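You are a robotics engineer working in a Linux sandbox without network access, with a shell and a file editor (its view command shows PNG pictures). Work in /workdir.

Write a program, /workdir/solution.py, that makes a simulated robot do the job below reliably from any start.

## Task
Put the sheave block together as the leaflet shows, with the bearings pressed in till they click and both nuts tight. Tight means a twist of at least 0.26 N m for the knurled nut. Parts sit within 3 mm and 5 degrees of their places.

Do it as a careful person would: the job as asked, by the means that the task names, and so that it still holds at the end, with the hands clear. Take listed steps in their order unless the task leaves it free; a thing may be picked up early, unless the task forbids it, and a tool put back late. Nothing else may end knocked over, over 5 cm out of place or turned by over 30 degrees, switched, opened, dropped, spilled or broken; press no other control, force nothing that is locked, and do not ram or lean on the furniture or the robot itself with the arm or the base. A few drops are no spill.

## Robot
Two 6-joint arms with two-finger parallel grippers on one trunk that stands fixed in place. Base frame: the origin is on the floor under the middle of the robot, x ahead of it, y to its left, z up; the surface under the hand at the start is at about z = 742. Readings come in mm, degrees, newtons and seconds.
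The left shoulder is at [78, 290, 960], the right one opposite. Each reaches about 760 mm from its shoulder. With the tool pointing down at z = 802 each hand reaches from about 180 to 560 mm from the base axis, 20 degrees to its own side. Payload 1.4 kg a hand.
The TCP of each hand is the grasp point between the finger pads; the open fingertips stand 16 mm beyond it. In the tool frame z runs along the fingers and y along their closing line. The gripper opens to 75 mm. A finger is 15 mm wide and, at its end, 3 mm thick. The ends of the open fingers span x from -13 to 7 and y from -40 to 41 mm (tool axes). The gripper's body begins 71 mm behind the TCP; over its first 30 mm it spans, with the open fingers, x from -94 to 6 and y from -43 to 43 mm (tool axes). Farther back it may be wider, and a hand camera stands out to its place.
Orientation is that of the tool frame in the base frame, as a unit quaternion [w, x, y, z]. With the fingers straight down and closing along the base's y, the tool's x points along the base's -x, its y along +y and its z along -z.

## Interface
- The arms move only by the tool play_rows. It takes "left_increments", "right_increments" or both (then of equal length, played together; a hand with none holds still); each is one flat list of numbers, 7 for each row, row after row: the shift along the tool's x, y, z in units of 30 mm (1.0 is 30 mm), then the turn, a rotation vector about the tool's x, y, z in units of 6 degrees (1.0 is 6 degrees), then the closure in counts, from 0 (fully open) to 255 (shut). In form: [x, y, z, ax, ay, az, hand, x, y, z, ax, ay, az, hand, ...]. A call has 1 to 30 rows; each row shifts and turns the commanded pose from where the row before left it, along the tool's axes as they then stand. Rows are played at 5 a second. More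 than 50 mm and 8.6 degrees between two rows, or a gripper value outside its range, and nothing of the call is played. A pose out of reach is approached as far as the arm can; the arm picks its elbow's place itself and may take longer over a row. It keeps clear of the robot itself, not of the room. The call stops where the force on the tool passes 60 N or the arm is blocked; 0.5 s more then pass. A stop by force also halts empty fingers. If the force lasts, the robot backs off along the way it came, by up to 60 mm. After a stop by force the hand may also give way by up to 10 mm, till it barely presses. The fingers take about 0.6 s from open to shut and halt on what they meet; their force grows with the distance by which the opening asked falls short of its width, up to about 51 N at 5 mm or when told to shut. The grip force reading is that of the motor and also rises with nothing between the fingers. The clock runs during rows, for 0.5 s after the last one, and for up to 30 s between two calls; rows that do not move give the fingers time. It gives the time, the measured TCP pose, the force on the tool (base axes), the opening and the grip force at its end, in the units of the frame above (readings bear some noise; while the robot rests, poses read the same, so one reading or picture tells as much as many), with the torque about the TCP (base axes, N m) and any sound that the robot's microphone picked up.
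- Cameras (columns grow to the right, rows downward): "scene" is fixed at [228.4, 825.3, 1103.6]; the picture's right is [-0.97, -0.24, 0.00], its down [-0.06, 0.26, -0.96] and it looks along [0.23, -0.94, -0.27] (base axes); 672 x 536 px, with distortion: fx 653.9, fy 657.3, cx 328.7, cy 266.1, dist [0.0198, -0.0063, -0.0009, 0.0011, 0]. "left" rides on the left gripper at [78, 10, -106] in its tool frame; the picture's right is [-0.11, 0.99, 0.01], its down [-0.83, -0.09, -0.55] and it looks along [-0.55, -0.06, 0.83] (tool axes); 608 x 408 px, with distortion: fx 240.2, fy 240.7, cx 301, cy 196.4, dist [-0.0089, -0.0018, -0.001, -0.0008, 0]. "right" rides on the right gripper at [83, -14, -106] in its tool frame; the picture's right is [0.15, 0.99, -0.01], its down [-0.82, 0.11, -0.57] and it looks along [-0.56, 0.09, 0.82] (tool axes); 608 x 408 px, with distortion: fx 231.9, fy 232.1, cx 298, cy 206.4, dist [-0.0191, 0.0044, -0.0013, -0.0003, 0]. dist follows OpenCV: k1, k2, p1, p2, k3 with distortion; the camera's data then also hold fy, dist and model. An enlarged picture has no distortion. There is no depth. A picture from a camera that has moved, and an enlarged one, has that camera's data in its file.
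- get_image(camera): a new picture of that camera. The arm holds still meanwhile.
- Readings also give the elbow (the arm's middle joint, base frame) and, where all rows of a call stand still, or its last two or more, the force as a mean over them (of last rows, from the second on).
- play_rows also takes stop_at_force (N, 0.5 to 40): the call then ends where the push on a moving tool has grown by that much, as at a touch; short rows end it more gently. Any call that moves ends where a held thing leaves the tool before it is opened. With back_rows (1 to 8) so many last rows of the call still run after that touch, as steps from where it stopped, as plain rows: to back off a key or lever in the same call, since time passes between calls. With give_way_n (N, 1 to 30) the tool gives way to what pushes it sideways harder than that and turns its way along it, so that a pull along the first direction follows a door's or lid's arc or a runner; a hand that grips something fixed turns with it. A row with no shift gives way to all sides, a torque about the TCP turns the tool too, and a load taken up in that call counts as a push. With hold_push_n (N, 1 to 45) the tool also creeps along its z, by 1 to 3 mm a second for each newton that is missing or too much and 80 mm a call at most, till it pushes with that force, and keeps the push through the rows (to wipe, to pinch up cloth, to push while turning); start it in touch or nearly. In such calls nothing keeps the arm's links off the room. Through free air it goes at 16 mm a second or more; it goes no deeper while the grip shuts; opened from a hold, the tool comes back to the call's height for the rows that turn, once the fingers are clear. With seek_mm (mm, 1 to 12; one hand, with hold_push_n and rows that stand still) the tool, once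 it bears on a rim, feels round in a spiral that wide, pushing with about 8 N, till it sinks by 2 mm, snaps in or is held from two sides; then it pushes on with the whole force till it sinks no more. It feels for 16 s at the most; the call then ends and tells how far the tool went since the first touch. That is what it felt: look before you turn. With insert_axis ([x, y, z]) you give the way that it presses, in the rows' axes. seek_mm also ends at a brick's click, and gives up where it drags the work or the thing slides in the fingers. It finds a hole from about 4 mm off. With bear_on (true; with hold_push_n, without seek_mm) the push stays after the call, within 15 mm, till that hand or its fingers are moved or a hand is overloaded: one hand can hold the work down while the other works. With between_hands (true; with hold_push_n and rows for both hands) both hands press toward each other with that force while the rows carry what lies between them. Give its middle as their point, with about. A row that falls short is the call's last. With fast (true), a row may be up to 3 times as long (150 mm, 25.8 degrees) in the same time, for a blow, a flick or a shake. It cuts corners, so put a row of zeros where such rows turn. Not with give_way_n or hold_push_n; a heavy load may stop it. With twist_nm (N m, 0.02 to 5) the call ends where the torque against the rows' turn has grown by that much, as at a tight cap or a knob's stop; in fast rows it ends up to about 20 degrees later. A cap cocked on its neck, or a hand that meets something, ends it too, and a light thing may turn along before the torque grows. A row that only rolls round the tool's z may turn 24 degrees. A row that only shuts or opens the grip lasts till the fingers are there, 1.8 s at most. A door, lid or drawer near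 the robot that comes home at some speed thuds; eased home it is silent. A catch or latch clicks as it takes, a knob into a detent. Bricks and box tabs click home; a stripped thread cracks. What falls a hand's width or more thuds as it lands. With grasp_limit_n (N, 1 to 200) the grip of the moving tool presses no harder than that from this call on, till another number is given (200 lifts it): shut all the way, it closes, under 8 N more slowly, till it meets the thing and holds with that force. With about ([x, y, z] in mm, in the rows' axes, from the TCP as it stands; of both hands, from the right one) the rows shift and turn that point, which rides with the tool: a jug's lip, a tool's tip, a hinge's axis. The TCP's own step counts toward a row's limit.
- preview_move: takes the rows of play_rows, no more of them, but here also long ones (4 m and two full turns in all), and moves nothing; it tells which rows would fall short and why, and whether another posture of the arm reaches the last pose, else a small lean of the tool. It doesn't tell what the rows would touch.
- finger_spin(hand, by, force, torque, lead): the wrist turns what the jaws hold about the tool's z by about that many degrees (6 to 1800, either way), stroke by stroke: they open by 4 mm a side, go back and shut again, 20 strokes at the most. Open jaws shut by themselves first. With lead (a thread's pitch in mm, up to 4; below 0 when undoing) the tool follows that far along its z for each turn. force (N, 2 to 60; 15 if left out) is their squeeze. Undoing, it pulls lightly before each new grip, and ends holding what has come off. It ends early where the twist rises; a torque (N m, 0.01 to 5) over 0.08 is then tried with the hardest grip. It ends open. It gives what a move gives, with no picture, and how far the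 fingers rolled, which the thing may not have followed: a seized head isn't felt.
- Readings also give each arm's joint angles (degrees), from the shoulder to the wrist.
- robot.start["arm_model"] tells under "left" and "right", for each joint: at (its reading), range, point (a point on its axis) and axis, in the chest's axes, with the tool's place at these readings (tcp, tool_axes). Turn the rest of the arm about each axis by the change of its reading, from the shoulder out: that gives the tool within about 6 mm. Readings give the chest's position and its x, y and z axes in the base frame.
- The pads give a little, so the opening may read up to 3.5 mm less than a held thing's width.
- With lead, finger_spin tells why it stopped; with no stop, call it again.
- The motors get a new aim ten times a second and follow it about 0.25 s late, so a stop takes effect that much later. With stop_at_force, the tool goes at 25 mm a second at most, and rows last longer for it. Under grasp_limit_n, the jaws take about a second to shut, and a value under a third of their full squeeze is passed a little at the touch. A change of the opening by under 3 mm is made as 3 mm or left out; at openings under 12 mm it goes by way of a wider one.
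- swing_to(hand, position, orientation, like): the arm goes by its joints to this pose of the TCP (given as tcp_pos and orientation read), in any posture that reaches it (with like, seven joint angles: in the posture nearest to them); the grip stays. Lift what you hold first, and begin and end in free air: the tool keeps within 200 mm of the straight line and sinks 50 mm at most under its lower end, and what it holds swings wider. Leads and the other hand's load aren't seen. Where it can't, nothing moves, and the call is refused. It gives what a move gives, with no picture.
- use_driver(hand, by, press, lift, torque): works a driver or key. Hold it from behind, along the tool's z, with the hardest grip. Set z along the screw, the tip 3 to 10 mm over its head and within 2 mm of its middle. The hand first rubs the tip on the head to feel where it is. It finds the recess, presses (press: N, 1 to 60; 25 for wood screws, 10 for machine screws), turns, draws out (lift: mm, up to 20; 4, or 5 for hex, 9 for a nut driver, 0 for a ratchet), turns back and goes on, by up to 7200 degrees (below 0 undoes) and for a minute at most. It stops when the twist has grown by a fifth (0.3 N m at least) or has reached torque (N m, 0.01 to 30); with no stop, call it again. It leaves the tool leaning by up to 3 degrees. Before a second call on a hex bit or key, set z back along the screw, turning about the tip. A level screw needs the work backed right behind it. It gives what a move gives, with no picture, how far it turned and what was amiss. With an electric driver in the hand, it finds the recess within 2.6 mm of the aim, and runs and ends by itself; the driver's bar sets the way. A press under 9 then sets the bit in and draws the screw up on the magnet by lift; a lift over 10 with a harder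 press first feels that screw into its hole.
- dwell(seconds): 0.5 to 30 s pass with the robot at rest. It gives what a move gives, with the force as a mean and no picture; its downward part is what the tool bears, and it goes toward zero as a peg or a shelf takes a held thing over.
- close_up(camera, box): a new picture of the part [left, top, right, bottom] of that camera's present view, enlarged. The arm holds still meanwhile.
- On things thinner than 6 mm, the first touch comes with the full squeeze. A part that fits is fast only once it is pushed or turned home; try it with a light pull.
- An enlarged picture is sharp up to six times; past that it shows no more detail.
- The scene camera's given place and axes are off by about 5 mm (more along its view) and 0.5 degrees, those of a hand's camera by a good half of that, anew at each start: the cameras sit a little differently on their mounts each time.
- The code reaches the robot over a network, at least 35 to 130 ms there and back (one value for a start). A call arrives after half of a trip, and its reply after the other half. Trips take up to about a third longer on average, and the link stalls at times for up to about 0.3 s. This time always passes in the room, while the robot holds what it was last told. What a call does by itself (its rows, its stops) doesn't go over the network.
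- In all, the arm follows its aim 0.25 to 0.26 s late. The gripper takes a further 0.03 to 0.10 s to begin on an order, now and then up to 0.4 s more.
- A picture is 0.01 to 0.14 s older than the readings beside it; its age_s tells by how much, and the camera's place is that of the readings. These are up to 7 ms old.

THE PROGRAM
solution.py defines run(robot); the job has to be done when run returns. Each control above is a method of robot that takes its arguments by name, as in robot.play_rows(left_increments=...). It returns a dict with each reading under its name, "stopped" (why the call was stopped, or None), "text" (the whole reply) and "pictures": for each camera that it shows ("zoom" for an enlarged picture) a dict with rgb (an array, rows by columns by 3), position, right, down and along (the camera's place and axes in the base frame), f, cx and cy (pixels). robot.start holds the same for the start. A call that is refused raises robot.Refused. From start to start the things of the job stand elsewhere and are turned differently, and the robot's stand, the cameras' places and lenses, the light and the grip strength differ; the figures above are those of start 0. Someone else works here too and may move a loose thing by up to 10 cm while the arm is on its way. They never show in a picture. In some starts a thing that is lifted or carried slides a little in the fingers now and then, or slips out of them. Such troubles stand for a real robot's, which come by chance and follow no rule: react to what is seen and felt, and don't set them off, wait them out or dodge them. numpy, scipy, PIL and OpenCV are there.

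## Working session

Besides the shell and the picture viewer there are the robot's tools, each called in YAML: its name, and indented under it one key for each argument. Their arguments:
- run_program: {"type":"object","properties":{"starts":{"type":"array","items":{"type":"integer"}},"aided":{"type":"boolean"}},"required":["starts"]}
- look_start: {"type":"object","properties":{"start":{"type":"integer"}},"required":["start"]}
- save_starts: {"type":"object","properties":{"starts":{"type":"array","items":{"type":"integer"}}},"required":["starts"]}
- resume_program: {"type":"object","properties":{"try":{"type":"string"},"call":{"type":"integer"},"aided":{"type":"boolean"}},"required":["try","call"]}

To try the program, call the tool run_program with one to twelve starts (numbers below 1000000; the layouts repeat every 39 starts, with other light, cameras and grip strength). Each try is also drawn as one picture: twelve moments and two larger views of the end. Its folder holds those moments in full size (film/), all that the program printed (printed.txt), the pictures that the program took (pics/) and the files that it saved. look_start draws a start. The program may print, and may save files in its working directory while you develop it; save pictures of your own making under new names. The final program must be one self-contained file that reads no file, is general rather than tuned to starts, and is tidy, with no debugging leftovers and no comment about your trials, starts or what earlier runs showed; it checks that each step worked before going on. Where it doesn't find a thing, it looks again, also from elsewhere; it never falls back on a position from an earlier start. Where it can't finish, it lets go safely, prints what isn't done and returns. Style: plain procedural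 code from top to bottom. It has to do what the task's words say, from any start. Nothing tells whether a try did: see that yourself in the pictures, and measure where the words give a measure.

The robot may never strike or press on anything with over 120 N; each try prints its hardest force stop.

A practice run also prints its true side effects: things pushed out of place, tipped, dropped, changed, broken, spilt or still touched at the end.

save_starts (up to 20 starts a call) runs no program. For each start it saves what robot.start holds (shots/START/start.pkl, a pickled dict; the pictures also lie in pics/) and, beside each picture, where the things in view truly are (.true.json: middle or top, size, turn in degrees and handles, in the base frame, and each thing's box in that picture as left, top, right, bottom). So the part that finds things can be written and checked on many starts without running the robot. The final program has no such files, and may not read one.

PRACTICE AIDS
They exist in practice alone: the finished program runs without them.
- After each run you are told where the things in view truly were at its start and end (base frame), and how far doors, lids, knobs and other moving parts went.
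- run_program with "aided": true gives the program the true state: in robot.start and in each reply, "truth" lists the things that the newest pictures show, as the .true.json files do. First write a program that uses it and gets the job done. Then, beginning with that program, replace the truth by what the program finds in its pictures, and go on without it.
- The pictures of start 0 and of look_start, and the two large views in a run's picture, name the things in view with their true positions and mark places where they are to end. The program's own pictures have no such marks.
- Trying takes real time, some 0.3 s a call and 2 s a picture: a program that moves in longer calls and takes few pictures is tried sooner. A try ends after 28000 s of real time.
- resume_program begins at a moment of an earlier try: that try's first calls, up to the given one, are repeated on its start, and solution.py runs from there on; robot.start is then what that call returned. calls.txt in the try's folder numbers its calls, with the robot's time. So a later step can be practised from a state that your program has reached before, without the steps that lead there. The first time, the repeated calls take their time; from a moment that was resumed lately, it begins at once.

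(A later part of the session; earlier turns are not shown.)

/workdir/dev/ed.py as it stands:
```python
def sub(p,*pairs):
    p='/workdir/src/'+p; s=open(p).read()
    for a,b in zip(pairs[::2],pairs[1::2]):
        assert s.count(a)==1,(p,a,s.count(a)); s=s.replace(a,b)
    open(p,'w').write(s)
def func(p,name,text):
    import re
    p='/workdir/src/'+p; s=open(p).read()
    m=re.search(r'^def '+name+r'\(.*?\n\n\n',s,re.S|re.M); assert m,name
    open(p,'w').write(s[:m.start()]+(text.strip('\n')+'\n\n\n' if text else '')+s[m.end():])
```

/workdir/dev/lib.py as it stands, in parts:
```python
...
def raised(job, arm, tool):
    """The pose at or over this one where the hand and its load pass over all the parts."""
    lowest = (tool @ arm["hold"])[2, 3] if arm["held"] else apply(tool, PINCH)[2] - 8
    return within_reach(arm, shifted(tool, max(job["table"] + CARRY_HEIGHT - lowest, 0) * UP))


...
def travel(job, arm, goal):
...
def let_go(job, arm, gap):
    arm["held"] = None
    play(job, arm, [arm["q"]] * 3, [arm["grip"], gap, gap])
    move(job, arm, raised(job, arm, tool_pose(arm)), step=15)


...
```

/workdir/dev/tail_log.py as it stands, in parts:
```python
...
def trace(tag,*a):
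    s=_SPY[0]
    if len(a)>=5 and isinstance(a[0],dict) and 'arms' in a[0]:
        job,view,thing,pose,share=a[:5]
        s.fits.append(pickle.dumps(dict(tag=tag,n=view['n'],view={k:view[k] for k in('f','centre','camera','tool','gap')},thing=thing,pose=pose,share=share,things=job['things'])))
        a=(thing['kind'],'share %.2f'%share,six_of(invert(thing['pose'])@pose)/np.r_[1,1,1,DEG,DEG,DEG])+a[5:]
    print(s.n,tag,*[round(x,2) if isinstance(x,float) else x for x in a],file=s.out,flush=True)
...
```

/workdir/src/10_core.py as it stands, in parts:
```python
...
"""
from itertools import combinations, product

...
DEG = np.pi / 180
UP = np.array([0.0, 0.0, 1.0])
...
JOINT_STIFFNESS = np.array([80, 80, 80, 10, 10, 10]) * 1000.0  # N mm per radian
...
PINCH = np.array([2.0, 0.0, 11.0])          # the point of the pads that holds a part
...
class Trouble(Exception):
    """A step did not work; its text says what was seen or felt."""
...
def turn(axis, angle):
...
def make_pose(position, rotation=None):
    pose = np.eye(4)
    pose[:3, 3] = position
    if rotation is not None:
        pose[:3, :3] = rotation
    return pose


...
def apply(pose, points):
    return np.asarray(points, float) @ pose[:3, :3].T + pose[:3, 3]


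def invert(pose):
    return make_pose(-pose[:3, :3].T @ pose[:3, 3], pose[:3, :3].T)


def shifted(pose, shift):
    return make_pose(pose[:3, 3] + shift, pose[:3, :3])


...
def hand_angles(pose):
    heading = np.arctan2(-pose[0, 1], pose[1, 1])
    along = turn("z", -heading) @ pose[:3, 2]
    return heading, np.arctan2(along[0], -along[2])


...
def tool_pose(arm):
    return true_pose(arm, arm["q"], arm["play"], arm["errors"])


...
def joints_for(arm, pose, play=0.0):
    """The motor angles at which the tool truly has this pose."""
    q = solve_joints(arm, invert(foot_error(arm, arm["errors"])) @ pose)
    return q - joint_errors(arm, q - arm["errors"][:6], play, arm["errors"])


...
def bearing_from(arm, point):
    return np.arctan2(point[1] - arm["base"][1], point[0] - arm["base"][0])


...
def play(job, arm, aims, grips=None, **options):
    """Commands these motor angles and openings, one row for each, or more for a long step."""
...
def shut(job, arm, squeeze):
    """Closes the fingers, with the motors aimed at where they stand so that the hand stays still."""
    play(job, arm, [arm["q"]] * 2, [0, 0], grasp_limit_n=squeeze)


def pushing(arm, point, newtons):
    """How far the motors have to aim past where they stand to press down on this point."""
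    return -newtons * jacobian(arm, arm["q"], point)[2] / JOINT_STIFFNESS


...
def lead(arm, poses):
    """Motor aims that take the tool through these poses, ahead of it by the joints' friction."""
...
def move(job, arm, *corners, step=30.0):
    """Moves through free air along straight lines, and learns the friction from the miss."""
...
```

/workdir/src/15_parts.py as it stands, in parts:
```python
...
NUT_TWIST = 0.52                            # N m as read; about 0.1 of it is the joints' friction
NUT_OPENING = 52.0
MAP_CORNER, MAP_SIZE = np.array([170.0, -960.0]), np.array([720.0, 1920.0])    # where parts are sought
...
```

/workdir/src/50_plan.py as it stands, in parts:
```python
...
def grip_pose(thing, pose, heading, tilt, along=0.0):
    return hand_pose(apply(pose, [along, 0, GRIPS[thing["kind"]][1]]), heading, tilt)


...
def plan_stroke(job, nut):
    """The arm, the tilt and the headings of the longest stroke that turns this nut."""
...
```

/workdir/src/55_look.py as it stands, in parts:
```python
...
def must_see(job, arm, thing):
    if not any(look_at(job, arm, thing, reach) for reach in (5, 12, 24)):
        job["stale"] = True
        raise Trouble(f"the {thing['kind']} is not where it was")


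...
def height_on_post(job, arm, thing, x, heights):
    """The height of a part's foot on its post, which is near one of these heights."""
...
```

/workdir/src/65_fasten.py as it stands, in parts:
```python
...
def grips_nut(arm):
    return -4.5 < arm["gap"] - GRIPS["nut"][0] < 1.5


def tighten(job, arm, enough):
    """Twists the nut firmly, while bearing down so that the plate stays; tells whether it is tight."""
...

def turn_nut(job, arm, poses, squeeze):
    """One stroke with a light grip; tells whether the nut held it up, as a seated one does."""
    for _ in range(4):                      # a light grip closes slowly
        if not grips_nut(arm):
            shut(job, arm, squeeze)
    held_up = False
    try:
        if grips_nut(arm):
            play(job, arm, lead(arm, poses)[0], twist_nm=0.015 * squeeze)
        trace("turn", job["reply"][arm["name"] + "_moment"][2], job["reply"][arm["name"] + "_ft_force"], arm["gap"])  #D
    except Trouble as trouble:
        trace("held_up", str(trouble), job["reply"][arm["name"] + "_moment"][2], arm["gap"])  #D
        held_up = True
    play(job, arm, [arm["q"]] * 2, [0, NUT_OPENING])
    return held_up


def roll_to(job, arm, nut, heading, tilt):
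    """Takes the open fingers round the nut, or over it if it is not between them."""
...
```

```bash
cd /workdir && cat src/50_plan.py src/55_look.py src/80_steps.py
```

```text
# ---------------------------------------------------------------- choosing how to hold a part
def obstacles(job, place, but):
    """Points on all that stands near this place, but for one thing."""
    points = np.vstack([job["clutter"]] + [outline_of(thing) for thing in job["things"] if thing is not but])
    return points[np.linalg.norm(points[:, :2] - place[:2], axis=1) < 260]


def clearance(job, arm, tool, gaps, points):
    """The hand's distance from these points, while the opening goes from one gap to the other."""
    x, y, z = apply(invert(tool), points).T
    levels, backs, thicks = np.array(FINGER[::-1]).T
    eye = arm["mount"][:3, 3]
    outside = np.array([
        [np.maximum(0.75 * (np.interp(z, levels, backs) - x), x - FINGER_FRONT),
         np.maximum(gaps[0] / 2 - abs(y), abs(y) - gaps[1] / 2 - np.interp(z, levels, thicks)),
         np.maximum(z - levels[-1], levels[0] - z)],
        [abs(x + 44) - 54, abs(y) - 47, abs(z + 95) - 38],
        [np.hypot(x + 44, y) - 80, -99 + 0 * y, abs(z + 180) - 55],
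        [abs(x - eye[0] / 2) - eye[0] / 2, abs(y - eye[1]) - 12, abs(z - eye[2] + 10) - 15],
        [np.sqrt((x - eye[0] - 6) ** 2 + (y - eye[1]) ** 2 + (z - eye[2] + 10) ** 2) - 25,
         -99 + 0 * y, -99 + 0 * y]])
    distances = np.linalg.norm(np.maximum(outside, 0), axis=1) + np.minimum(outside.max(axis=1), 0)
    return distances.min(initial=apply(tool, eye)[2] - 25 - job["table"])


def opening_for(thing):
    return min(GRIPS[thing["kind"]][0] + 12, FULL_GAP - 2)


def grip_pose(thing, pose, heading, tilt, along=0.0):
    return hand_pose(apply(pose, [along, 0, GRIPS[thing["kind"]][1]]), heading, tilt)


def best_heading(job, arm, thing, pose, tilt, along, points, fine):
    """The cost of the best way to hold the thing at this pose with this tilt, and its heading.

    Fine work needs a well bent elbow, and room to come straight down.
    """
    bearing, best = bearing_from(arm, pose[:3, 3]), (np.inf, 0.0)
    headings = bearing + np.arange(-100, 101, 10) * DEG
    if thing["kind"] == "cover":
        headings = wrap(yaw_of(pose) + np.array([0, np.pi]))
    for heading in headings[np.argsort(abs(headings - bearing))]:
        tool = grip_pose(thing, pose, heading, tilt, along)
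        above = shifted(tool, (job["table"] + CARRY_HEIGHT - pose[2, 3]) * UP)
        bend = elbow_at(arm, above if fine else tool) / DEG - (35 if fine else 20)
        cost = 0.5 * abs(heading - bearing) + 3 * np.exp(-bend / 13)
        cost += sum(3 * np.exp(-abs(heading - failed) / (25 * DEG)) for failed in thing.get("failed", []))
        if bend < 0 or cost > best[0]:
            continue
        above = within_reach(arm, above)
        room = min(joint_room(arm, tool), joint_room(arm, above))
        cost += 3 * np.exp(-room / (5 * DEG))
        if room > 0 and cost < best[0]:
            gaps = max(GRIPS[thing["kind"]][0], 14), opening_for(thing)
            free = min(clearance(job, arm, at, gaps, points) for at in (tool, above))
            if free > 1:
                best = min(best, (cost + 10 * np.exp(-free / 3), heading))
    return best


def plan_carry(job, thing, goal):
    """The cheapest way to take the thing from where it is to the goal with one hand."""
    here, there = (obstacles(job, pose[:3, 3], thing) for pose in (thing["pose"], goal))
    best = {"cost": np.inf}
    for arm, tilt, along in product(job["arms"], TILTS, (0, -15, 15, -27, 27)):
        cost = ((tilt - TILTS[0]) / (16 * DEG)) ** 2 + abs(along) / 15
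        if cost < best["cost"] and (thing["kind"] == "cover" or not along):
            take = best_heading(job, arm, thing, thing["pose"], tilt, along, here, False)
            put = best_heading(job, arm, thing, goal, tilt, along, there, True) if take[0] < 99 else take
            if cost + take[0] + put[0] < best["cost"]:
                best = {"cost": cost + take[0] + put[0], "arm": arm, "tilt": tilt,
                        "along": along, "take": take[1], "put": put[1], "thing": thing}
    return best


def plan_step(job, kind, posts, seat):
    """Which part goes on which post next, so that the other post is left an easy part too."""
    things = [thing for thing in job["things"] if thing["kind"] == kind]
    if not things:
        job["stale"] = True
        raise Trouble(f"no loose {kind} is to be seen")
    plans = [dict(plan_carry(job, thing, job["plate"]["pose"] @ make_pose((post[0], 0, seat))),
                  thing=thing, post=post) for thing in things for post in posts]

    def both(plan):
        rest = [min(other["cost"], 20) for other in plans
                if other["thing"] is not plan["thing"] and other["post"] != plan["post"]]
        return 1.1 * min(plan["cost"], 20) + min(rest, default=0)

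    return min(plans, key=both)


def plan_relay(job, thing, goal):
    """The best way to a free spot from which the thing can be taken on to its goal."""
    best = {"cost": np.inf}
    for spot in job["spots"]:
        pose = make_pose(spot, thing["pose"][:3, :3])
        near = np.linalg.norm((obstacles(job, spot, thing) - spot)[:, :2], axis=1).min(initial=99)
        if near > GRIPS[thing["kind"]][0] / 2 + 8 and np.linalg.norm(spot - thing["pose"][:3, 3]) > 20:
            onward = plan_carry(job, dict(thing, pose=pose), goal)["cost"]
            plan = plan_carry(job, thing, pose) if onward < best["cost"] else best
            if plan["cost"] + onward < best["cost"]:
                best = dict(plan, cost=plan["cost"] + onward, spot=pose)
    return best


def plan_stroke(job, nut):
    """The arm, the tilt and the headings of the longest stroke that turns this nut."""
    points, best = obstacles(job, nut["pose"][:3, 3], nut), {"length": 0}
    for arm in job["arms"]:
        for rank, tilt in enumerate(TILTS):
            stroke = []
            for heading in bearing_from(arm, nut["pose"][:3, 3]) + np.arange(88, -89, -8) * DEG:
                tool = grip_pose(nut, nut["pose"], heading, tilt)
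                free = (min(joint_room(arm, tool), joint_room(arm, shifted(tool, 30 * UP))) > 3 * DEG
                        and clearance(job, arm, tool, (GRIPS["nut"][0], NUT_OPENING), points) > 2)
                stroke = stroke + [heading] if free else []
                if len(stroke) > 3 and len(stroke) - 0.4 * rank > best["length"]:
                    best = {"length": len(stroke) - 0.4 * rank, "arm": arm, "tilt": tilt, "headings": stroke}
    if not best["length"]:
        raise Trouble("no hand can turn the nut")
    return best["arm"], best["tilt"], best["headings"]


# ---------------------------------------------------------------- looking closely
def turned(pose, axis, reach, step):
    return [pose @ make_pose(0, turn(axis, angle)) for angle in grid((reach, step)).ravel()]


def look_at(job, arm, thing, reach):
    """Finds a thing that stands within `reach` of its place; tells whether it was there."""
    view = zoom_on(job, arm, outline_of(thing), reach + 4)
    span = (reach, max(1, reach / 12))
    if "slabs" in thing["shape"]:
        poses, changes = turned(thing["pose"], "z", reach / 75, 0.15), grid(span, span, 0, 0, 0, (0.075, 0.012))
        spread = [20, 20, 1, 0.4 * DEG, 0.4 * DEG, 0.2]
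    else:
        poses, changes = [thing["pose"]], grid(span, span, (2, 2), 0, 0, 0)
        spread = [20, 20, 1.5, 0.1 * DEG, 0.1 * DEG, 0.2]
    pose, share = best_fit(view, thing, job["things"], poses, changes, spread)
    trace("look", job, view, thing, pose, share)  #D
    if share > 0.45:
        thing["pose"] = pose
    return share > 0.45


def must_see(job, arm, thing):
    if not any(look_at(job, arm, thing, reach) for reach in (5, 12, 24)):
        job["stale"] = True
        raise Trouble(f"the {thing['kind']} is not where it was")


def look_at_held(job, arm):
    """Finds how the held part sits between the fingers."""
    thing = arm["held"]
    if not holds(arm):
        raise Trouble(f"the {thing['kind']} has left the fingers")
    view = zoom_on(job, arm, outline_of(thing), 8)
    roll = (2 if thing["kind"] == "washer" else 0.3) * DEG
    fit = best_fit(view, thing, job["things"], [thing["pose"]], grid((4, 0.5), (1, 0.5), 0, 0, 0, 0),
                   [3, 1, 0.7, roll, 2 * DEG, 0.01])
    if fit[1] < (0.55 if thing["kind"] == "sheave" else 0.68):      # it may have slid or swung far
        wide = best_fit(view, thing, job["things"], turned(thing["pose"], "y", 31 * DEG, 5 * DEG),
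                        grid((9, 0.75), (1, 0.5), (6, 0.75), (2 * roll, 2 * DEG), 0, 0), [9, 1, 6, roll, 4 * DEG, 0.01])
        fit = wide if wide[1] > fit[1] + 0.06 else fit
    trace("held", job, view, thing, *fit)  #D
    if fit[1] < 0.45:
        raise Trouble(f"the {thing['kind']} does not sit in the fingers as it was taken")
    thing["pose"], arm["hold"] = fit[0], invert(tool_pose(arm)) @ fit[0]


def height_on_post(job, arm, thing, x, heights):
    """The height of a part's foot on its post, which is near one of these heights."""
    must_see(job, arm, job["plate"])
    poses = [job["plate"]["pose"] @ make_pose((x, 0, height)) for height in heights]
    view = zoom_on(job, arm, np.vstack([outline_of(dict(thing, pose=pose)) for pose in poses]), 8)
    pose, share = best_fit(view, thing, job["things"], poses, grid((1, 0.5), (1, 0.5), (4, 0.5), 0, 0, 0),
                           [0.4, 0.4, 5, DEG, DEG, 0.01])
    trace("seat", job, view, dict(thing, pose=poses[0]), pose, share)  #D
    if share < 0.4:
        job["stale"], job["placed"] = True, None
        raise Trouble(f"the {thing['kind']} is not on its post")
    height = apply(invert(job["plate"]["pose"]), pose[:3, 3])[2]
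    thing["pose"] = job["plate"]["pose"] @ make_pose((x, 0, height))
    return height


# ---------------------------------------------------------------- the job
def farthest_axle(job, plate_pose):
    return max(min(np.linalg.norm((apply(plate_pose, (x, 0, 0)) - arm["base"])[:2]) for arm in job["arms"])
               for x, _, _ in AXLES + MIDDLE_POST)


def draw_plate_in(job, least_gain):
    """Slides a wall plate that lies at the end of the arms' reach a little nearer, by its middle post."""
    plate = job["plate"]
    points = obstacles(job, plate["pose"][:3, 3], plate)
    size = np.array(plate["shape"]["slabs"][0][:2])

    def room(pose):
        return np.max(abs(apply(invert(pose), points)[:, :2]) - size, axis=1).min(initial=99)

    goal, least = plate["pose"], min(16, room(plate["pose"]))
    for angle in np.arange(-60, 61, 15) * DEG:
        for length in range(5, 50, 5):
            pose = shifted(plate["pose"], turn("z", angle) @ (-length, 0, 0))
            if room(pose) < least or np.linalg.norm(pose[:3, 3] - job["home"]) > LONGEST_SLIDE:
                break
            if farthest_axle(job, pose) < farthest_axle(job, goal):
                goal = pose
    if farthest_axle(job, plate["pose"]) < max(EASY_REACH, farthest_axle(job, goal) + least_gain):
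        return
    post = {"kind": "post", "pose": plate["pose"]}
    plan = plan_carry(job, post, plate["pose"])
    if plan["cost"] < np.inf:
        arm, shift = plan["arm"], goal[:3, 3] - plate["pose"][:3, 3]
        trace("drag", arm["name"], plan["tilt"] / DEG, shift)  #D
        arm["grip"] = opening_for(post)
        travel(job, arm, raised(job, arm, grip_pose(post, post["pose"], plan["take"], plan["tilt"])))
        must_see(job, arm, plate)
        settle_at(job, arm, grip_pose(post, plate["pose"], plan["take"], plan["tilt"]))
        shut(job, arm, 16)
        grip, gone = tool_pose(arm), np.zeros(3)
        for share in np.linspace(1, 1 + 40 / np.linalg.norm(shift), 6):
            if arm["gap"] > 3 and (shift - gone) @ unit(shift) > 6:
                play(job, arm, list(np.linspace(arm["aim"], joints_for(arm, shifted(grip, share * shift)), 6)))
                gone = (apply(tool_pose(arm), PINCH) - apply(grip, PINCH)) * (1, 1, 0)
                trace(" ", gone, job["reply"][arm["name"] + "_ft_force"])  #D
        plate["pose"] = shifted(plate["pose"], gone)
        let_go(job, arm, opening_for(post))
        must_see(job, arm, plate)


def choose_part(job, kind, posts, release):
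    """A plan to put a part of this kind on one of these posts; an awkward part is first brought nearer."""
    plan = plan_step(job, kind, posts, release)
    if plan["cost"] > 8 and kind != "cover":
        relay = plan_relay(job, plan["thing"], job["plate"]["pose"] @ make_pose((plan["post"][0], 0, release)))
        if relay["cost"] + 3 < plan["cost"]:
            trace("relay", relay["arm"]["name"], relay["cost"], plan["cost"], relay["spot"][:3, 3])  #D
            pick(job, relay)
            put_down(job, relay["arm"], make_pose(relay["spot"][:3, 3], turn("z", relay["put"])))
            plan = plan_step(job, kind, posts, release)
    if plan["cost"] == np.inf:
        job["stale"] = True
        raise Trouble(f"no hand can take the {kind} to its post")
    trace("plan", plan["arm"]["name"], plan["cost"], np.array([plan["tilt"], plan["take"], plan["put"]]) / DEG, plan["along"])  #D
    return plan


def free_hands(job):
    """Puts back what a hand holds, and lifts the hands off the work."""
    for arm in job["arms"]:
        if holds(arm):
            put_down(job, arm, arm["source"])
        elif not arm["parked"]:
            job["stale"] |= arm["held"] is not None
            let_go(job, arm, min(max(arm["gap"] + 10, arm["grip"]), FULL_GAP))


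def recover(job, plan, seat):
    """Gets the hands free, and finds out where things are if one was not where it should be."""
    free_hands(job)
    if job["stale"]:
        survey_again(job)
        if plan and not job["placed"] and plan["thing"]["kind"] in missing(job, SURE):
            thing, (x, _, top) = plan["thing"], plan["post"]    # it may be on its post after all
            thing["pose"] = job["plate"]["pose"] @ make_pose((x, 0, seat))
            grip = grip_pose(thing, thing["pose"], plan["put"], plan["tilt"])
            travel(job, plan["arm"], raised(job, plan["arm"], grip))
            height_on_post(job, plan["arm"], thing, x, np.arange(seat, top + 4, 7))
            job["things"].append(thing)
            job["placed"] = thing


def fit_part(job, kind, posts, seat):
    """Puts a part on one of these posts and gets it home, in several attempts if need be; gives the post."""
    plan, snaps, release = None, job["snaps"], seat + RELEASE.get(kind, 1)
    for attempt in range(ATTEMPTS):
        try:
            if attempt:
                recover(job, plan, seat)
            if not job["placed"]:
                if any(step[0] == "pillar" for step in job["todo"]):
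                    draw_plate_in(job, 8 if kind == "pillar" else 20)
                plan = choose_part(job, kind, posts, release)
                pick(job, plan)
                thread_on(job, plan, release)
                job["placed"] = plan["thing"]
                let_go(job, plan["arm"], opening_for(plan["thing"]))
            if kind == "nut":
                screw_down(job, plan["thing"], plan["post"][0], seat)
            else:
                ease_down(job, plan, seat)
            if kind == "bearing":
                press_home(job, plan["thing"], snaps)
            build_in(job, plan["thing"], plan["post"][0], seat)
            return plan["post"]
        except Trouble as trouble:
            trace("TROUBLE", str(trouble))  #D
            print(f"Attempt {attempt + 1} at a {kind} failed: {trouble}.")
    raise Trouble(f"a {kind} could not be fitted in {ATTEMPTS} attempts")


def assemble(job):
    while job["todo"]:
        kind, posts, seat = job["todo"][0]
        checkpoint(job, kind)  #D
        posts.remove(fit_part(job, kind, posts, seat))
        if not posts:
            del job["todo"][0]


def withdraw(job):
    for _ in range(3):
        try:
            free_hands(job)
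            for arm in job["arms"]:
                park(job, arm)
            return
        except Trouble as trouble:
            print(f"While the hands were drawn back, {trouble}.")


def run(robot):
    job = new_job(robot)
    try:
        survey(job)
        assemble(job)
        print("The sheave block is together: both bearings clicked and both nuts are tight.")
    except (Trouble, robot.Refused) as trouble:
        left = ", ".join(f"{len(posts)} x {kind}" for kind, posts, _ in job["todo"])
        print(f"Not finished, as {trouble}. Still to be fitted: {left}.")
    withdraw(job)
```

```bash
cd /workdir && cat dev/tail_log.py; cat dev/lg.sh dev/nut.sh dev/sum.py dev/show.py; ls; ls tries 2>/dev/null | tail -30
```

```text
import pickle, time as _time, traceback, base64, zlib
np.set_printoptions(precision=2,suppress=True,linewidth=200)
_SPY=[None]
def _strip(r): return {k:(v if k!='pictures' else {c:{a:b for a,b in p.items() if a!='rgb'} for c,p in v.items()}) for k,v in r.items()}
class Spy:
    def __init__(s,robot):
        s.r=robot; s.start=robot.start; s.Refused=robot.Refused; s.log=[]; s.n=0; s.out=open('dev.txt','w'); _SPY[0]=s; s.cks={}; s.fits=[]; s.t0=_time.time()
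    def __getattr__(s,name):
        def f(**kw):
            t=_time.time(); s.n+=1
            r=getattr(s.r,name)(**kw)
            s.log.append((name,kw,_strip(r),_time.time()-t))
            extra=[(k,v) for k,v in r.items() if not k.startswith(('left_','right_','chest','text','time','truth','pictures')) and 'joints allow' not in k and not k.startswith(('stops so','stopped in')) and v]
            if extra: trace('TEXT',extra)
            return r
        return f
    def dump(s):
        pickle.dump((_strip(s.start),s.log),open('log.pkl','wb')); pickle.dump(s.cks,open('cks.pkl','wb')); pickle.dump(s.fits,open('fits.pkl','wb')); s.out.flush()
def trace(tag,*a):
    s=_SPY[0]
    if len(a)>=5 and isinstance(a[0],dict) and 'arms' in a[0]:
        job,view,thing,pose,share=a[:5]
        s.fits.append(pickle.dumps(dict(tag=tag,n=view['n'],view={k:view[k] for k in('f','centre','camera','tool','gap')},thing=thing,pose=pose,share=share,things=job['things'])))
        a=(thing['kind'],'share %.2f'%share,six_of(invert(thing['pose'])@pose)/np.r_[1,1,1,DEG,DEG,DEG])+a[5:]
    print(s.n,tag,*[round(x,2) if isinstance(x,float) else x for x in a],file=s.out,flush=True)
def checkpoint(job,tag=''):
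    s=_SPY[0]
    s.cks[s.n]=pickle.dumps({k:([] if k in('views','stations','links') else _strip(v) if k=='reply' else v) for k,v in job.items() if k not in('robot','maps')})
    import resource; trace('CHECKPOINT',tag,'t=%d real=%d'%(job['reply']['time'],_time.time()-s.t0),'mb=%d cpu=%d'%(resource.getrusage(0).ru_maxrss/1024,_time.process_time()))
def restore(robot,blob,n):
    job=pickle.loads(zlib.decompress(base64.b64decode(blob))); job["robot"]=robot; robot.n=n; robot.start["n0"]=n
    for t in job['things']:
        if t['kind'] in SHAPES and t['kind']!='plate': t['shape']=SHAPES[t['kind']]
    for t in list(job['things']):
        if 'seat' in t: build_in(job,t,t['seat'][0,3],{24:25,40:41}.get(t['seat'][2,3],t['seat'][2,3]))
    return job
KIND={'pulley wall plate':'plate','cover plate':'cover','brass spacer':'spacer','pulley sheave':'sheave','flanged bearing':'bearing','steel pillar':'pillar','keeper roller':'roller','thick washer':'washer','knurled nut':'nut'}
def truth_things(R):
    out={}
    for r in [R.start]+[l[2] for l in R.log]:
        for t in r.get('truth') or []:
            if t['name'] in KIND:
                k=KIND[t['name']]; out.setdefault((k,tuple(t['centre'])),dict(kind=k,shape=SHAPES[k],pose=make_pose(t['centre'][:2]+[t['foot_top_z'][0]],turn('z',t['yaw']*DEG*(k in('plate','cover'))))))
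    return list(out.values())
RESUME=None
_run=run
def main(robot,job):
    if job is None: return _run(robot)
    for k,v in (('placed',None),('stale',False)): job.setdefault(k,v)
    for a in job['arms']: steady(job,a)
    try: assemble(job)
    except Trouble as t: print('gave up',t)
    withdraw(job)
def run(robot):
    robot=Spy(robot)
    try: main(robot,restore(robot,*RESUME) if RESUME else None)
    except Exception as e: print(repr(e)); trace('EXC',traceback.format_exc())
    robot.dump()
#!/bin/bash
# lg.sh 022_42 from to
awk -v a=$2 -v b=$3 '$1+0>=a && $1+0<=b' /workdir/runs/${1/_/_start}/dev.txt | sed -E 's/ +/ /g; s/\[ /[/g; s/ \]/]/g; s/share //; s/([0-9]\.[0-9])[0-9]/\1/g' | cut -c1-130
#!/bin/bash
grep -E " (tight|height|turn|held_up) " /workdir/runs/${1/_/_start}/dev.txt | sed -E 's/\[.*\]//' | awk -v a=$2 -v b=$3 '$1>=a && $1<=b {if($2=="height") printf "h%s ",$3; else if($2=="held_up") printf "UP%s,%s/%s ",$10,$(NF-1),$NF; else if($2=="turn") printf "T%s/%s ",$3,$4; else printf "%s/%s/%d ",$3,$4,$5}'; echo
import sys,glob,re
for d in sorted(glob.glob('/workdir/runs/%s_start*'%sys.argv[1]),key=lambda d:int(d.split('start')[-1])):
    out=[];pk=0;t='';lo=[]
    for l in open(d+'/dev.txt'):
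        w=l.split()
        if len(w)<2: continue
        if w[1]=='CHECKPOINT': out.append('| %s@%s'%(w[2][:3],w[0])); t=' '.join(w[3:])
        elif w[1]=='plan': out.append(w[2][0].upper()+re.search(r'\[\s*(\d+)',l).group(1))
        elif w[1]=='peck': out[-1]+='.'
        elif w[1] in('relay','drag','press'): out.append(w[1])
        elif w[1]=='h': out[-1]+='+'
        elif w[1]=='stroke': out.append('s'+w[4])
        elif w[1]=='turn': out[-1]+=','
        elif w[1]=='tight': out[-1]+='t'
        elif w[1]=='TROUBLE': out.append('<<%s %s>>'%(w[0],' '.join(w[2:])[:110]))
        elif w[1]=='TEXT' and 'heard' in l: out.append(re.search(r"'heard', '([^']*)",l).group(1))
        elif w[1]=='EXC': out.append('EXC')
        last=l
    print(d.split('/')[-1],' '.join(out),t,last[:150].strip() if 'EXC' in out else '')
from load import *
import sys
ims=[]
for a in sys.argv[1:]:
    r,ns=a.split(':'); ns=list(map(int,ns.split(','))); run=glob.glob('runs/'+r.replace('_','_start'))[0]
    ck=pickle.load(open(run+'/log.pkl','rb')); n0=ck[0].get('n0',0)
    for f in fits(run,n0):
        if f['n'] in ns: ims.append(overlay(f['view'],f['thing'],f['pose'],f['things'],1))
montage("a",ims,2 if len(ims)<5 else 3,.75 if len(ims)<5 else .62)
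__pycache__
build.sh
dev
pics
runs
shots
solution.py
src
start0
tools.py
v
```

```bash
cd /workdir && ls runs/030_start201 | head -20; cat runs/030_start201/printed.txt | head; dev/nut.sh 032_201 0 2000
```

```text
calls.txt
cks.pkl
dev.txt
film
film.png
fits.pkl
log.pkl
pics
printed.txt
solution.py
While pressing a bearing in, the left arm stopped: stopped in row 12 (left hand): the force on the tool passed its limit at 62 N (the readings are from after the stop); the commanded pose is now the measured one.
Attempt 1 at a nut failed: the plate is not where it was.
The sheave block is together: both bearings clicked and both nuts are tight.
h66.4 T0.09/29.7 h65.24 UP17,0.02/30.1 h65.01 T0.1/31.2 h64.36 T0.08/30.6 h63.78 T0.11/29.7 h63.06 T0.06/29.3 h62.31 T0.1/29.3 h62.06 T0.08/29.7 h61.28 T0.11/30.4 h60.88 UP4,0.01/30.8 h60.19 0.07/30.6/-21 0.06/30.6/-23 0.11/30.6/-25 0.09/30.6/-27 0.11/30.6/-30 0.09/30.6/-32 0.07/30.6/-34 0.1/30.6/-36 0.1/30.6/-38 0.11/30.6/-41 0.1/30.6/-43 0.11/30.6/-45 0.07/30.6/-47 T0.11/30.8 h59.8 T0.09/31.5 h59.34 T0.08/31.5 h58.81 UP27,0.01/0.4 h58.44 0.31/31.0/-19 0.6/31.0/-19 
```

```bash
cd /workdir && python3 dev/sum.py 030 | cut -c1-1100; cat dev/t63.py
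```

```text
030_start198 | spa@119 R31. | spa@140 L31. | she@162 R31 <<170 the sheave is not where it was>> R31. | she@245 R36. | bea@268 L31. press snap+ | bea@306 R31. press snap | spa@346 L26.. | spa@373 R36. | pil@398 R36. | rol@421 L26.. | rol@449 relay R31. | cov@489 L44.............. <<561 the cover does not go onto its post>> L44.............. <<640 the cover does not go onto its post>> L44. | was@679 L31. | was@702 L44........... <<759 the washer sits askew in the fingers>> L44. | nut@788 L31. s17,,,,,,,,,,,,,,,,,,,tttttttttttttttttttttttttt,,,tttttttttt <<1056 the left arm stopped: stopped in row 1 (left hand): the held thing left the tool; the commanded pose is now th>> s11 <<1064 the plate is not where it was>> s13,,tt | nut@1153 R36. s15,,,,,,,,,,,,,,,,,,,,,,tt t=1406 real=2418 mb=243 cpu=109 
030_start200 | spa@116 R26. | spa@137 L36. | she@161 R26. | she@182 R40. | bea@205 R26..... press snap | bea@260 L36.... press snap+ | spa@311 R26. | spa@336 L36. | pil@359 drag L36.... | rol@412 R26. | rol@437 L31 <<443 the roller is not where it was>> L26. | cov@518 L40. | was@541 L26. | was@562 L44. | nut@583 L26. s19,,,,,,,,,,,,,,,,tt | nut@737 R31.. s19,,,,,,,,,,,,,,,tt t=1015 real=1362 mb=243 cpu=76 
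030_start201 | spa@119 L14. | spa@141 L20. | she@162 L26. | she@183 R31. | bea@204 L14.... press snap | bea@264 L20. press snap | spa@308 R31. | spa@330 R44. | pil@353 L14. | rol@376 L14. | rol@397 L20. | cov@420 L14.. | was@453 L14. | was@475 L14. | nut@496 L14.. s23,,,,,,,,,,,,,,tt | nut@633 L14. s23,,,,,,,,,,,,,,, <<765 the plate is not where it was>> s23,,tt t=829 real=1129 mb=242 cpu=62 
030_start202 | spa@119 drag R14. | spa@154 R26... | she@183 R14.. | she@208 R20. | bea@229 R14. press snap | bea@265 R20. press snap | spa@300 R26. | spa@320 L31..... | pil@358 R26 thud, thud <<370 the right arm stopped: stopped in row 7 (right hand): the held thing left the tool; the commanded pose is now >> <<516 the pillar is not on its post>> <<670 the pillar is not on its post>> <<824 the pillar is not on its post>> <<970 the pillar is not on its post>> <<1124 the pillar is not on its post>> <<1278 the pillar is not on its post>> <<1424 the pillar is not on its post>> t=438 real=535 mb=254 cpu=56 
030_start203 | spa@119 L14. | spa@141 L20. | she@161 L26. | she@182 R31. | bea@204 L14. press snap | bea@247 L20. press snap | spa@294 L14. | spa@315 R26. | pil@337 L20. | rol@359 L14. | rol@380 L26. | cov@401 L20. | was@432 L14.. | was@457 L20.. | nut@482 L14. s23,,,,,,,,,,,,,,ttt | nut@614 L31.... s21,,,,,,,,,,,,,,,tt t=802 real=1089 mb=242 cpu=65 
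030_start204 | spa@229 L20. | spa@251 L26. | she@273 R20 <<281 the sheave is not where it was>> R20. | she@446 L36. | bea@470 L20. press snap | bea@513 R20.. press snap | spa@553 L20. | spa@583 L26. | pil@606 L26. | rol@628 L20. | rol@650 L31. | cov@672 L26. | was@702 L20.. | was@727 L26. | nut@748 L20.. s23,,,,,,,,,,,,,,,tt | nut@889 R20. s19,,,,,,,,,,,,,,,,,,tt t=1037 real=1351 mb=370 cpu=129 
030_start224 | spa@119 R26. | spa@142 R36. | she@163 R31. | she@185 R36. | bea@207 R26. press snap+ | bea@251 drag R26. press snap | spa@311 L36. | spa@333 R47.. | pil@359 R31. | rol@380 R26. | rol@401 L31. | cov@425 L44. | was@454 L36.. | was@480 relay R31.. | nut@526 R26. s19,,,,,,,,,,,,,,,,,,tt | nut@684 L36...... s19,,,,,,,,,,,,,,,,,tttttttttttttt t=919 real=1345 mb=243 cpu=67 
030_start233 | spa@119 R26 <<126 the spacer is not where it was>> R26. | spa@201 L31.. | she@229 R31 <<239 the right arm stopped: stopped in row 7 (right hand): the held thing left the tool; the commanded pose is now >> R31.............. | she@363 R40. | bea@384 R26. press snap | bea@429 R44. press snap | spa@466 R26. | spa@488 L31. | pil@510 drag L36. | rol@545 R26. | rol@569 L31. | cov@593 R36. | was@617 L31. | was@639 L40.............. <<709 the washer does not go onto its post>> L40 <<721 the washer is not where it was>> <<869 the washer is not on its post>> <<1025 the washer is not on its post>> <<1173 the washer is not on its post>> <<1321 the washer is not on its post>> <<1477 the washer is not on its post>> <<1625 the washer is not on its post>> t=813 real=924 mb=242 cpu=94 
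from load import *
d='runs/'+sys.argv[1].replace('_','_start'); st,log=pickle.load(open(d+'/log.pkl','rb'))
n0=st.get('n0',0)
for n in range(int(sys.argv[2]),int(sys.argv[3])+1):
    nm,kw,r,_=log[n-1-n0]
    if 'left_tcp_pos' in r and nm in('play_rows','swing_to'):
        name=kw.get('hand') or ('left' if 'left_increments' in kw else 'right'); p=read_pose(r,name)
        print(n,nm[0],apply(p,PINCH).round(1),(np.array(hand_angles(p))/DEG).round(1),r[name+'_ft_force'],r[name+'_finger_gap'])
```

```bash
cd /workdir && cat > dev/t80.py <<'E'
import glob,sys,re
for tag in sys.argv[1:]:
  for d in sorted(glob.glob('runs/%s_start*'%tag)):
    hs=[];out=[];ts=[];tilt=''
    for l in list(open(d+'/dev.txt'))+['0 CHECKPOINT']:
        w=l.split()
        if len(w)<2: continue
        if w[1]=='stroke': tilt=w[3]
        if w[1]=='height': hs.append(float(w[2])); ts=[]
        if w[1]=='tight': ts.append(w[2])
        if w[1]=='CHECKPOINT' and hs: out.append('%s %s %s'%(tilt,hs[-4:],','.join(ts[-4:]))); hs=[]
    if out: print(d[5:],' | '.join(out))
E
python3 dev/t80.py 027 030 031 032; dev/nut.sh 030_198 930 1152
```

```text
027_start198 40.0 [58.76, 58.56, 58.59, 58.59] 0.42,0.65 | 36.0 [58.64, 58.33, 58.41, 58.37] 0.47,0.46,0.38,0.56
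027_start199 14.0 [60.5, 59.93, 59.11, 59.1] 0.35,0.59 | 14.0 [59.47, 58.9, 58.25, 58.1] 0.36,0.56
027_start208 31.0 [59.2, 58.4, 58.08, 58.03] 0.21,0.47,0.48,0.52 | 40.0 [59.73, 59.36, 58.83, 58.75] 0.4,0.42,0.34,0.87
027_start211 26.0 [59.33, 59.11, 58.79, 58.47] 0.3,0.26,0.33,0.57 | 36.0 [59.31, 58.9, 58.51, 58.41] 0.45,0.3,0.33,0.57
027_start213 31.0 [59.59, 59.29, 58.59, 58.41] 0.67 | 47.0 [59.69, 59.09, 58.39, 58.31] 1.05
027_start224 31.0 [58.49, 58.1, 58.02, 58.02] 0.09,0.35,0.33,0.6 | 26.0 [59.21, 59.08, 59.15, 59.11] 0.38,0.48
030_start198 52.0 [58.24, 58.18, 58.3, 58.01] 0.48,0.52 | 47.0 [58.25, 58.37, 58.32, 58.15] 0.4,0.58
030_start200 52.0 [58.74, 58.49, 58.64, 58.49] 0.45,0.84 | 26.0 [59.3, 58.85, 58.36, 58.02] 0.28,0.63
030_start201 14.0 [59.67, 58.94, 58.74, 58.56] 0.31,0.52 | 14.0 [58.22, 58.31, 58.47, 58.37] 0.28,0.54
030_start203 14.0 [58.99, 58.24, 57.91, 57.95] 0.14,0.41,0.53 | 26.0 [58.52, 58.15, 58.13, 58.26] 0.23,0.72
030_start204 14.0 [59.23, 58.84, 58.78, 58.8] 0.3,0.55 | 20.0 [58.21, 57.93, 57.91, 57.97] 0.29,0.63
030_start224 36.0 [59.22, 59.04, 58.98, 59.19] 0.35,0.73 | 44.0 [59.77, 59.47, 59.09, 59.51] 0.18,0.22,0.49,0.53
031_start201 14.0 [58.49, 58.46, 58.55, 58.57] 0.35,0.49
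032_start201 14.0 [59.8, 59.34, 58.81, 58.44] 0.31,0.6
T0.05/29.4 h60.71 T0.11/29.4 h60.38 T0.1/29.4 h60.08 T0.06/30.1 h59.56 h59.0 0.07/0.0/-20 0.07/0.0/-23 0.07/0.0/-25 0.08/0.0/-27 0.08/0.0/-30 0.08/0.0/-32 0.08/0.0/-34 0.07/0.0/-36 0.07/0.0/-39 0.09/0.0/-41 0.11/0.0/-43 0.08/0.0/-45 0.1/0.0/-47 h58.64 0.07/30.4/-21 0.1/30.1/-23 0.12/30.1/-25 0.08/30.1/-28 0.06/30.1/-30 0.1/30.1/-32 0.03/30.1/-35 0.09/30.1/-37 0.1/30.1/-39 0.08/30.1/-42 0.09/30.1/-43 0.11/30.1/-46 0.11/30.1/-48 T0.12/0.0 h58.66 T-0.03/0.0 h58.45 T0.05/0.0 h58.37 0.13/25.9/-21 0.18/25.3/-24 0.17/25.0/-25 0.22/24.6/-28 0.3/24.6/-29 0.37/24.3/-31 0.43/24.3/-32 0.39/24.0/-32 0.4/24.0/-33 0.39/24.0/-34 h58.24 T0.18/31.7 h58.18 T0.09/28.8 h58.3 h58.01 0.48/30.4/-15 0.52/30.4/-15 
```

```bash
cd /workdir && python3 - <<'E'
import sys; sys.path.insert(0,'dev')
from ed import *
func('src/65_fasten.py','tighten','''def tighten(job, arm, slips):
    """Twists the nut on in small steps, while bearing down so that the plate stays.

    Gives "tight", "free" if it turned easily all the way, or "slipped" if the twist stopped growing.
    """
    shut(job, arm, 200)
    tool, twists, angle, enough = tool_pose(arm), [0.0], 0.0, NUT_TWIST - 0.02 * min(slips, 4)
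    axle, push = make_pose(apply(tool, PINCH)), pushing(arm, apply(tool, PINCH), 9.0 + 2 * min(slips, 4))
    play(job, arm, [arm["q"] + share * push for share in (0.3, 0.7, 1)])
    outcome = "free"
    while outcome == "free" and (angle < FINE_STROKE or twists[-1] > SEATED_TWIST) and grips_nut(arm):
        angle += min((enough + 0.1 - twists[-1]) * 1000 / JOINT_STIFFNESS[5], 2.3 * DEG)
        pose = axle @ make_pose(0, turn("z", -angle)) @ invert(axle) @ tool
        play(job, arm, [joints_for(arm, pose, arm["play"]) + push])
        twists.append(job["reply"][arm["name"] + "_moment"][2])
        trace("tight", twists[-1], job["reply"][arm["name"] + "_ft_force"], arm["gap"], hand_angles(tool_pose(arm))[0] / DEG)  #D
        if twists[-1] >= enough and grips_nut(arm):
            outcome = "tight"
        elif sum(twist > SEATED_TWIST for twist in twists) > 5:
            outcome = "slipped"
    play(job, arm, [arm["q"]] * 3, [0, 0, NUT_OPENING])
    return outcome
''')
func('src/65_fasten.py','screw_down','''def run_down(job, arm, nut, x, seat, tilt, headings):
    """Turns the nut with long, light strokes till it is near its seat."""
    heights, squeeze, per_turn = [height_on_post(job, arm, nut, x)], 7.0, 1 + 45 // len(headings)
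    for _ in range(14 * per_turn):
        trace("height", heights[-1], squeeze)  #D
        stalled = len(heights) > per_turn and heights[-1 - per_turn] - heights[-1] < 0.4
        if heights[-1] < seat + (3.5 if stalled else 1.9):
            return
        roll_to(job, arm, nut, headings[0], tilt)
        low = shifted(nut["pose"], (-4 if heights[-1] > seat + 6 else -1) * UP)
        turn_nut(job, arm, [grip_pose(nut, low, heading, tilt) for heading in headings], squeeze)
        squeeze = min(squeeze + 2 * stalled, 22.0)
        heights.append(height_on_post(job, arm, nut, x))
    raise Trouble("the nut does not run down its thread")


def screw_down(job, nut, x, seat):
    """Runs the nut down its axle and tightens it."""
    on_plate = invert(job["plate"]["pose"]) @ nut["pose"]
    on_plate, nut["pose"] = make_pose((x, 0, on_plate[2, 3])), job["plate"]["pose"] @ make_pose((x, 0, seat))
    arm, tilt, headings = plan_stroke(job, nut)
    trace("stroke", arm["name"], tilt / DEG, len(headings))  #D
    nut["pose"], arm["grip"] = job["plate"]["pose"] @ on_plate, NUT_OPENING
    travel(job, arm, raised(job, arm, grip_pose(nut, nut["pose"], headings[0], tilt)))
    must_see(job, arm, job["plate"])
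    move(job, arm, grip_pose(nut, job["plate"]["pose"] @ on_plate, headings[0], tilt), step=10)
    run_down(job, arm, nut, x, seat, tilt, headings)
    slips = 0
    for _ in range(28):                     # the twist is read best with the hand in line with the arm
        in_line = bearing_from(arm, nut["pose"][:3, 3]) + FINE_STROKE / 2
        roll_to(job, arm, nut, min(max(in_line, headings[-1] + FINE_STROKE), headings[0]), tilt)
        outcome = tighten(job, arm, slips)
        height = height_on_post(job, arm, nut, x)
        trace("height", height, outcome)  #D
        if outcome == "tight" and height < seat + 3:
            return let_go(job, arm, NUT_OPENING)
        slips += outcome != "free"
        if slips > 5:
            break
    raise Trouble("the nut does not get tight")
''')
func('src/65_fasten.py','turn_nut','''def turn_nut(job, arm, poses, squeeze):
    """One stroke with a light grip; it ends early if the nut holds it up."""
    for _ in range(4):                      # a light grip closes slowly
        if not grips_nut(arm):
            shut(job, arm, squeeze)
    if grips_nut(arm):
        with suppress(Trouble):
            play(job, arm, lead(arm, poses)[0], twist_nm=0.018 * squeeze)
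    trace("turn", job["reply"][arm["name"] + "_moment"][2], job["reply"][arm["name"] + "_ft_force"], arm["gap"])  #D
    play(job, arm, [arm["q"]] * 2, [0, NUT_OPENING])
''')
sub('src/10_core.py','from itertools import','from contextlib import suppress\nfrom itertools import')
sub('src/15_parts.py','NUT_OPENING = 52.0','SEATED_TWIST = 0.25                         # N m as read; a free nut takes far less\nNUT_OPENING, FINE_STROKE = 52.0, 44 * DEG')
sub('src/55_look.py','''def height_on_post(job, arm, thing, x, heights):
    """The height of a part's foot on its post, which is near one of these heights."""
''','''def height_on_post(job, arm, thing, x, heights=None):
    """The height of a part's foot on its post, which is near one of these heights or else its last one."""
    if heights is None:
        heights = [thing["pose"][2, 3] - job["plate"]["pose"][2, 3]]
''')
sub('src/50_plan.py','if len(stroke) > 3 and','if len(stroke) > 6 and')
E
cat dev/ed.py | head -30; cat dev/mkresume.py; python3 - <<'E'
import pickle,glob
for d in sorted(glob.glob('/workdir/runs/0*'))[::-1]:
    try: st,log=pickle.load(open(d+'/log.pkl','rb'))
    except Exception: continue
    t=[l[2]['truth'] for l in log if l[0]=='close_up' and l[2].get('truth')]
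    if t: print(d,len(t),str(t[-1])[:700]); break
E
```

```text
def sub(p,*pairs):
    p='/workdir/src/'+p; s=open(p).read()
    for a,b in zip(pairs[::2],pairs[1::2]):
        assert s.count(a)==1,(p,a,s.count(a)); s=s.replace(a,b)
    open(p,'w').write(s)
def func(p,name,text):
    import re
    p='/workdir/src/'+p; s=open(p).read()
    m=re.search(r'^def '+name+r'\(.*?\n\n\n',s,re.S|re.M); assert m,name
    open(p,'w').write(s[:m.start()]+(text.strip('\n')+'\n\n\n' if text else '')+s[m.end():])
import pickle,sys,zlib,base64
run,n='runs/'+sys.argv[1].replace('_','_start'),int(sys.argv[2])
b=pickle.load(open(run+'/cks.pkl','rb'))[n]
open('dev/tail_resume.py','w').write('RESUME=(%r,%d)\n'%(base64.b64encode(zlib.compress(b)),n))
/workdir/runs/022_start77 83 [{'name': 'pulley wall plate', 'centre': [546.0, -16.0, 775.0], 'size': [216.0, 84.0, 73.0], 'yaw': -96.0, 'tilt': 0, 'foot_top_z': [739.0, 811.0]}, {'name': 'cover plate', 'centre': [455.0, -4.0, 753.0], 'size': [212.0, 34.0, 4.0], 'yaw': 94.0, 'tilt': 0, 'foot_top_z': [751.0, 755.0]}, {'name': 'steel pillar', 'centre': [450.0, 213.0, 761.0], 'size': [18.0, 18.0, 45.0], 'yaw': -106.0, 'tilt': 0, 'foot_top_z': [739.0, 784.0]}, {'name': 'brass spacer', 'centre': [551.0, 39.0, 750.0], 'size': [18.0, 18.0, 10.0], 'yaw': 76.0, 'tilt': 0, 'foot_top_z': [745.0, 755.0]}, {'name': 'brass spacer', 'centre': [464.0, -169.0, 744.0], 'size': [18.0, 18.0, 10.0], 'yaw': -86.0, 'tilt': 0, 'foot_top_z': [73Traceback (most recent call last):
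  File "<stdin>", line 3, in <module>
  File "/workdir/dev/ed.py", line 8, in func
    p='/workdir/src/'+p; s=open(p).read()
                           ~~~~^^^
FileNotFoundError: [Errno 2] No such file or directory: '/workdir/src/src/65_fasten.py'
```

```bash
cd /workdir && sed -i "s#p='/workdir/src/'+p;#p='/workdir/src/'+p.replace('src/','');#" dev/ed.py && grep -l "def run_down" -r /tmp/bash_jobs.* 2>/dev/null | head; ls /tmp/bash_jobs.*/ | tail -3; ls /tmp/bash_jobs.*/$(ls -t /tmp/bash_jobs.*/ | sed -n 2p)
```

```text
6f669c7293fb
6fe8b72dc18d
pid
rc
stderr
stdout
waiter
```

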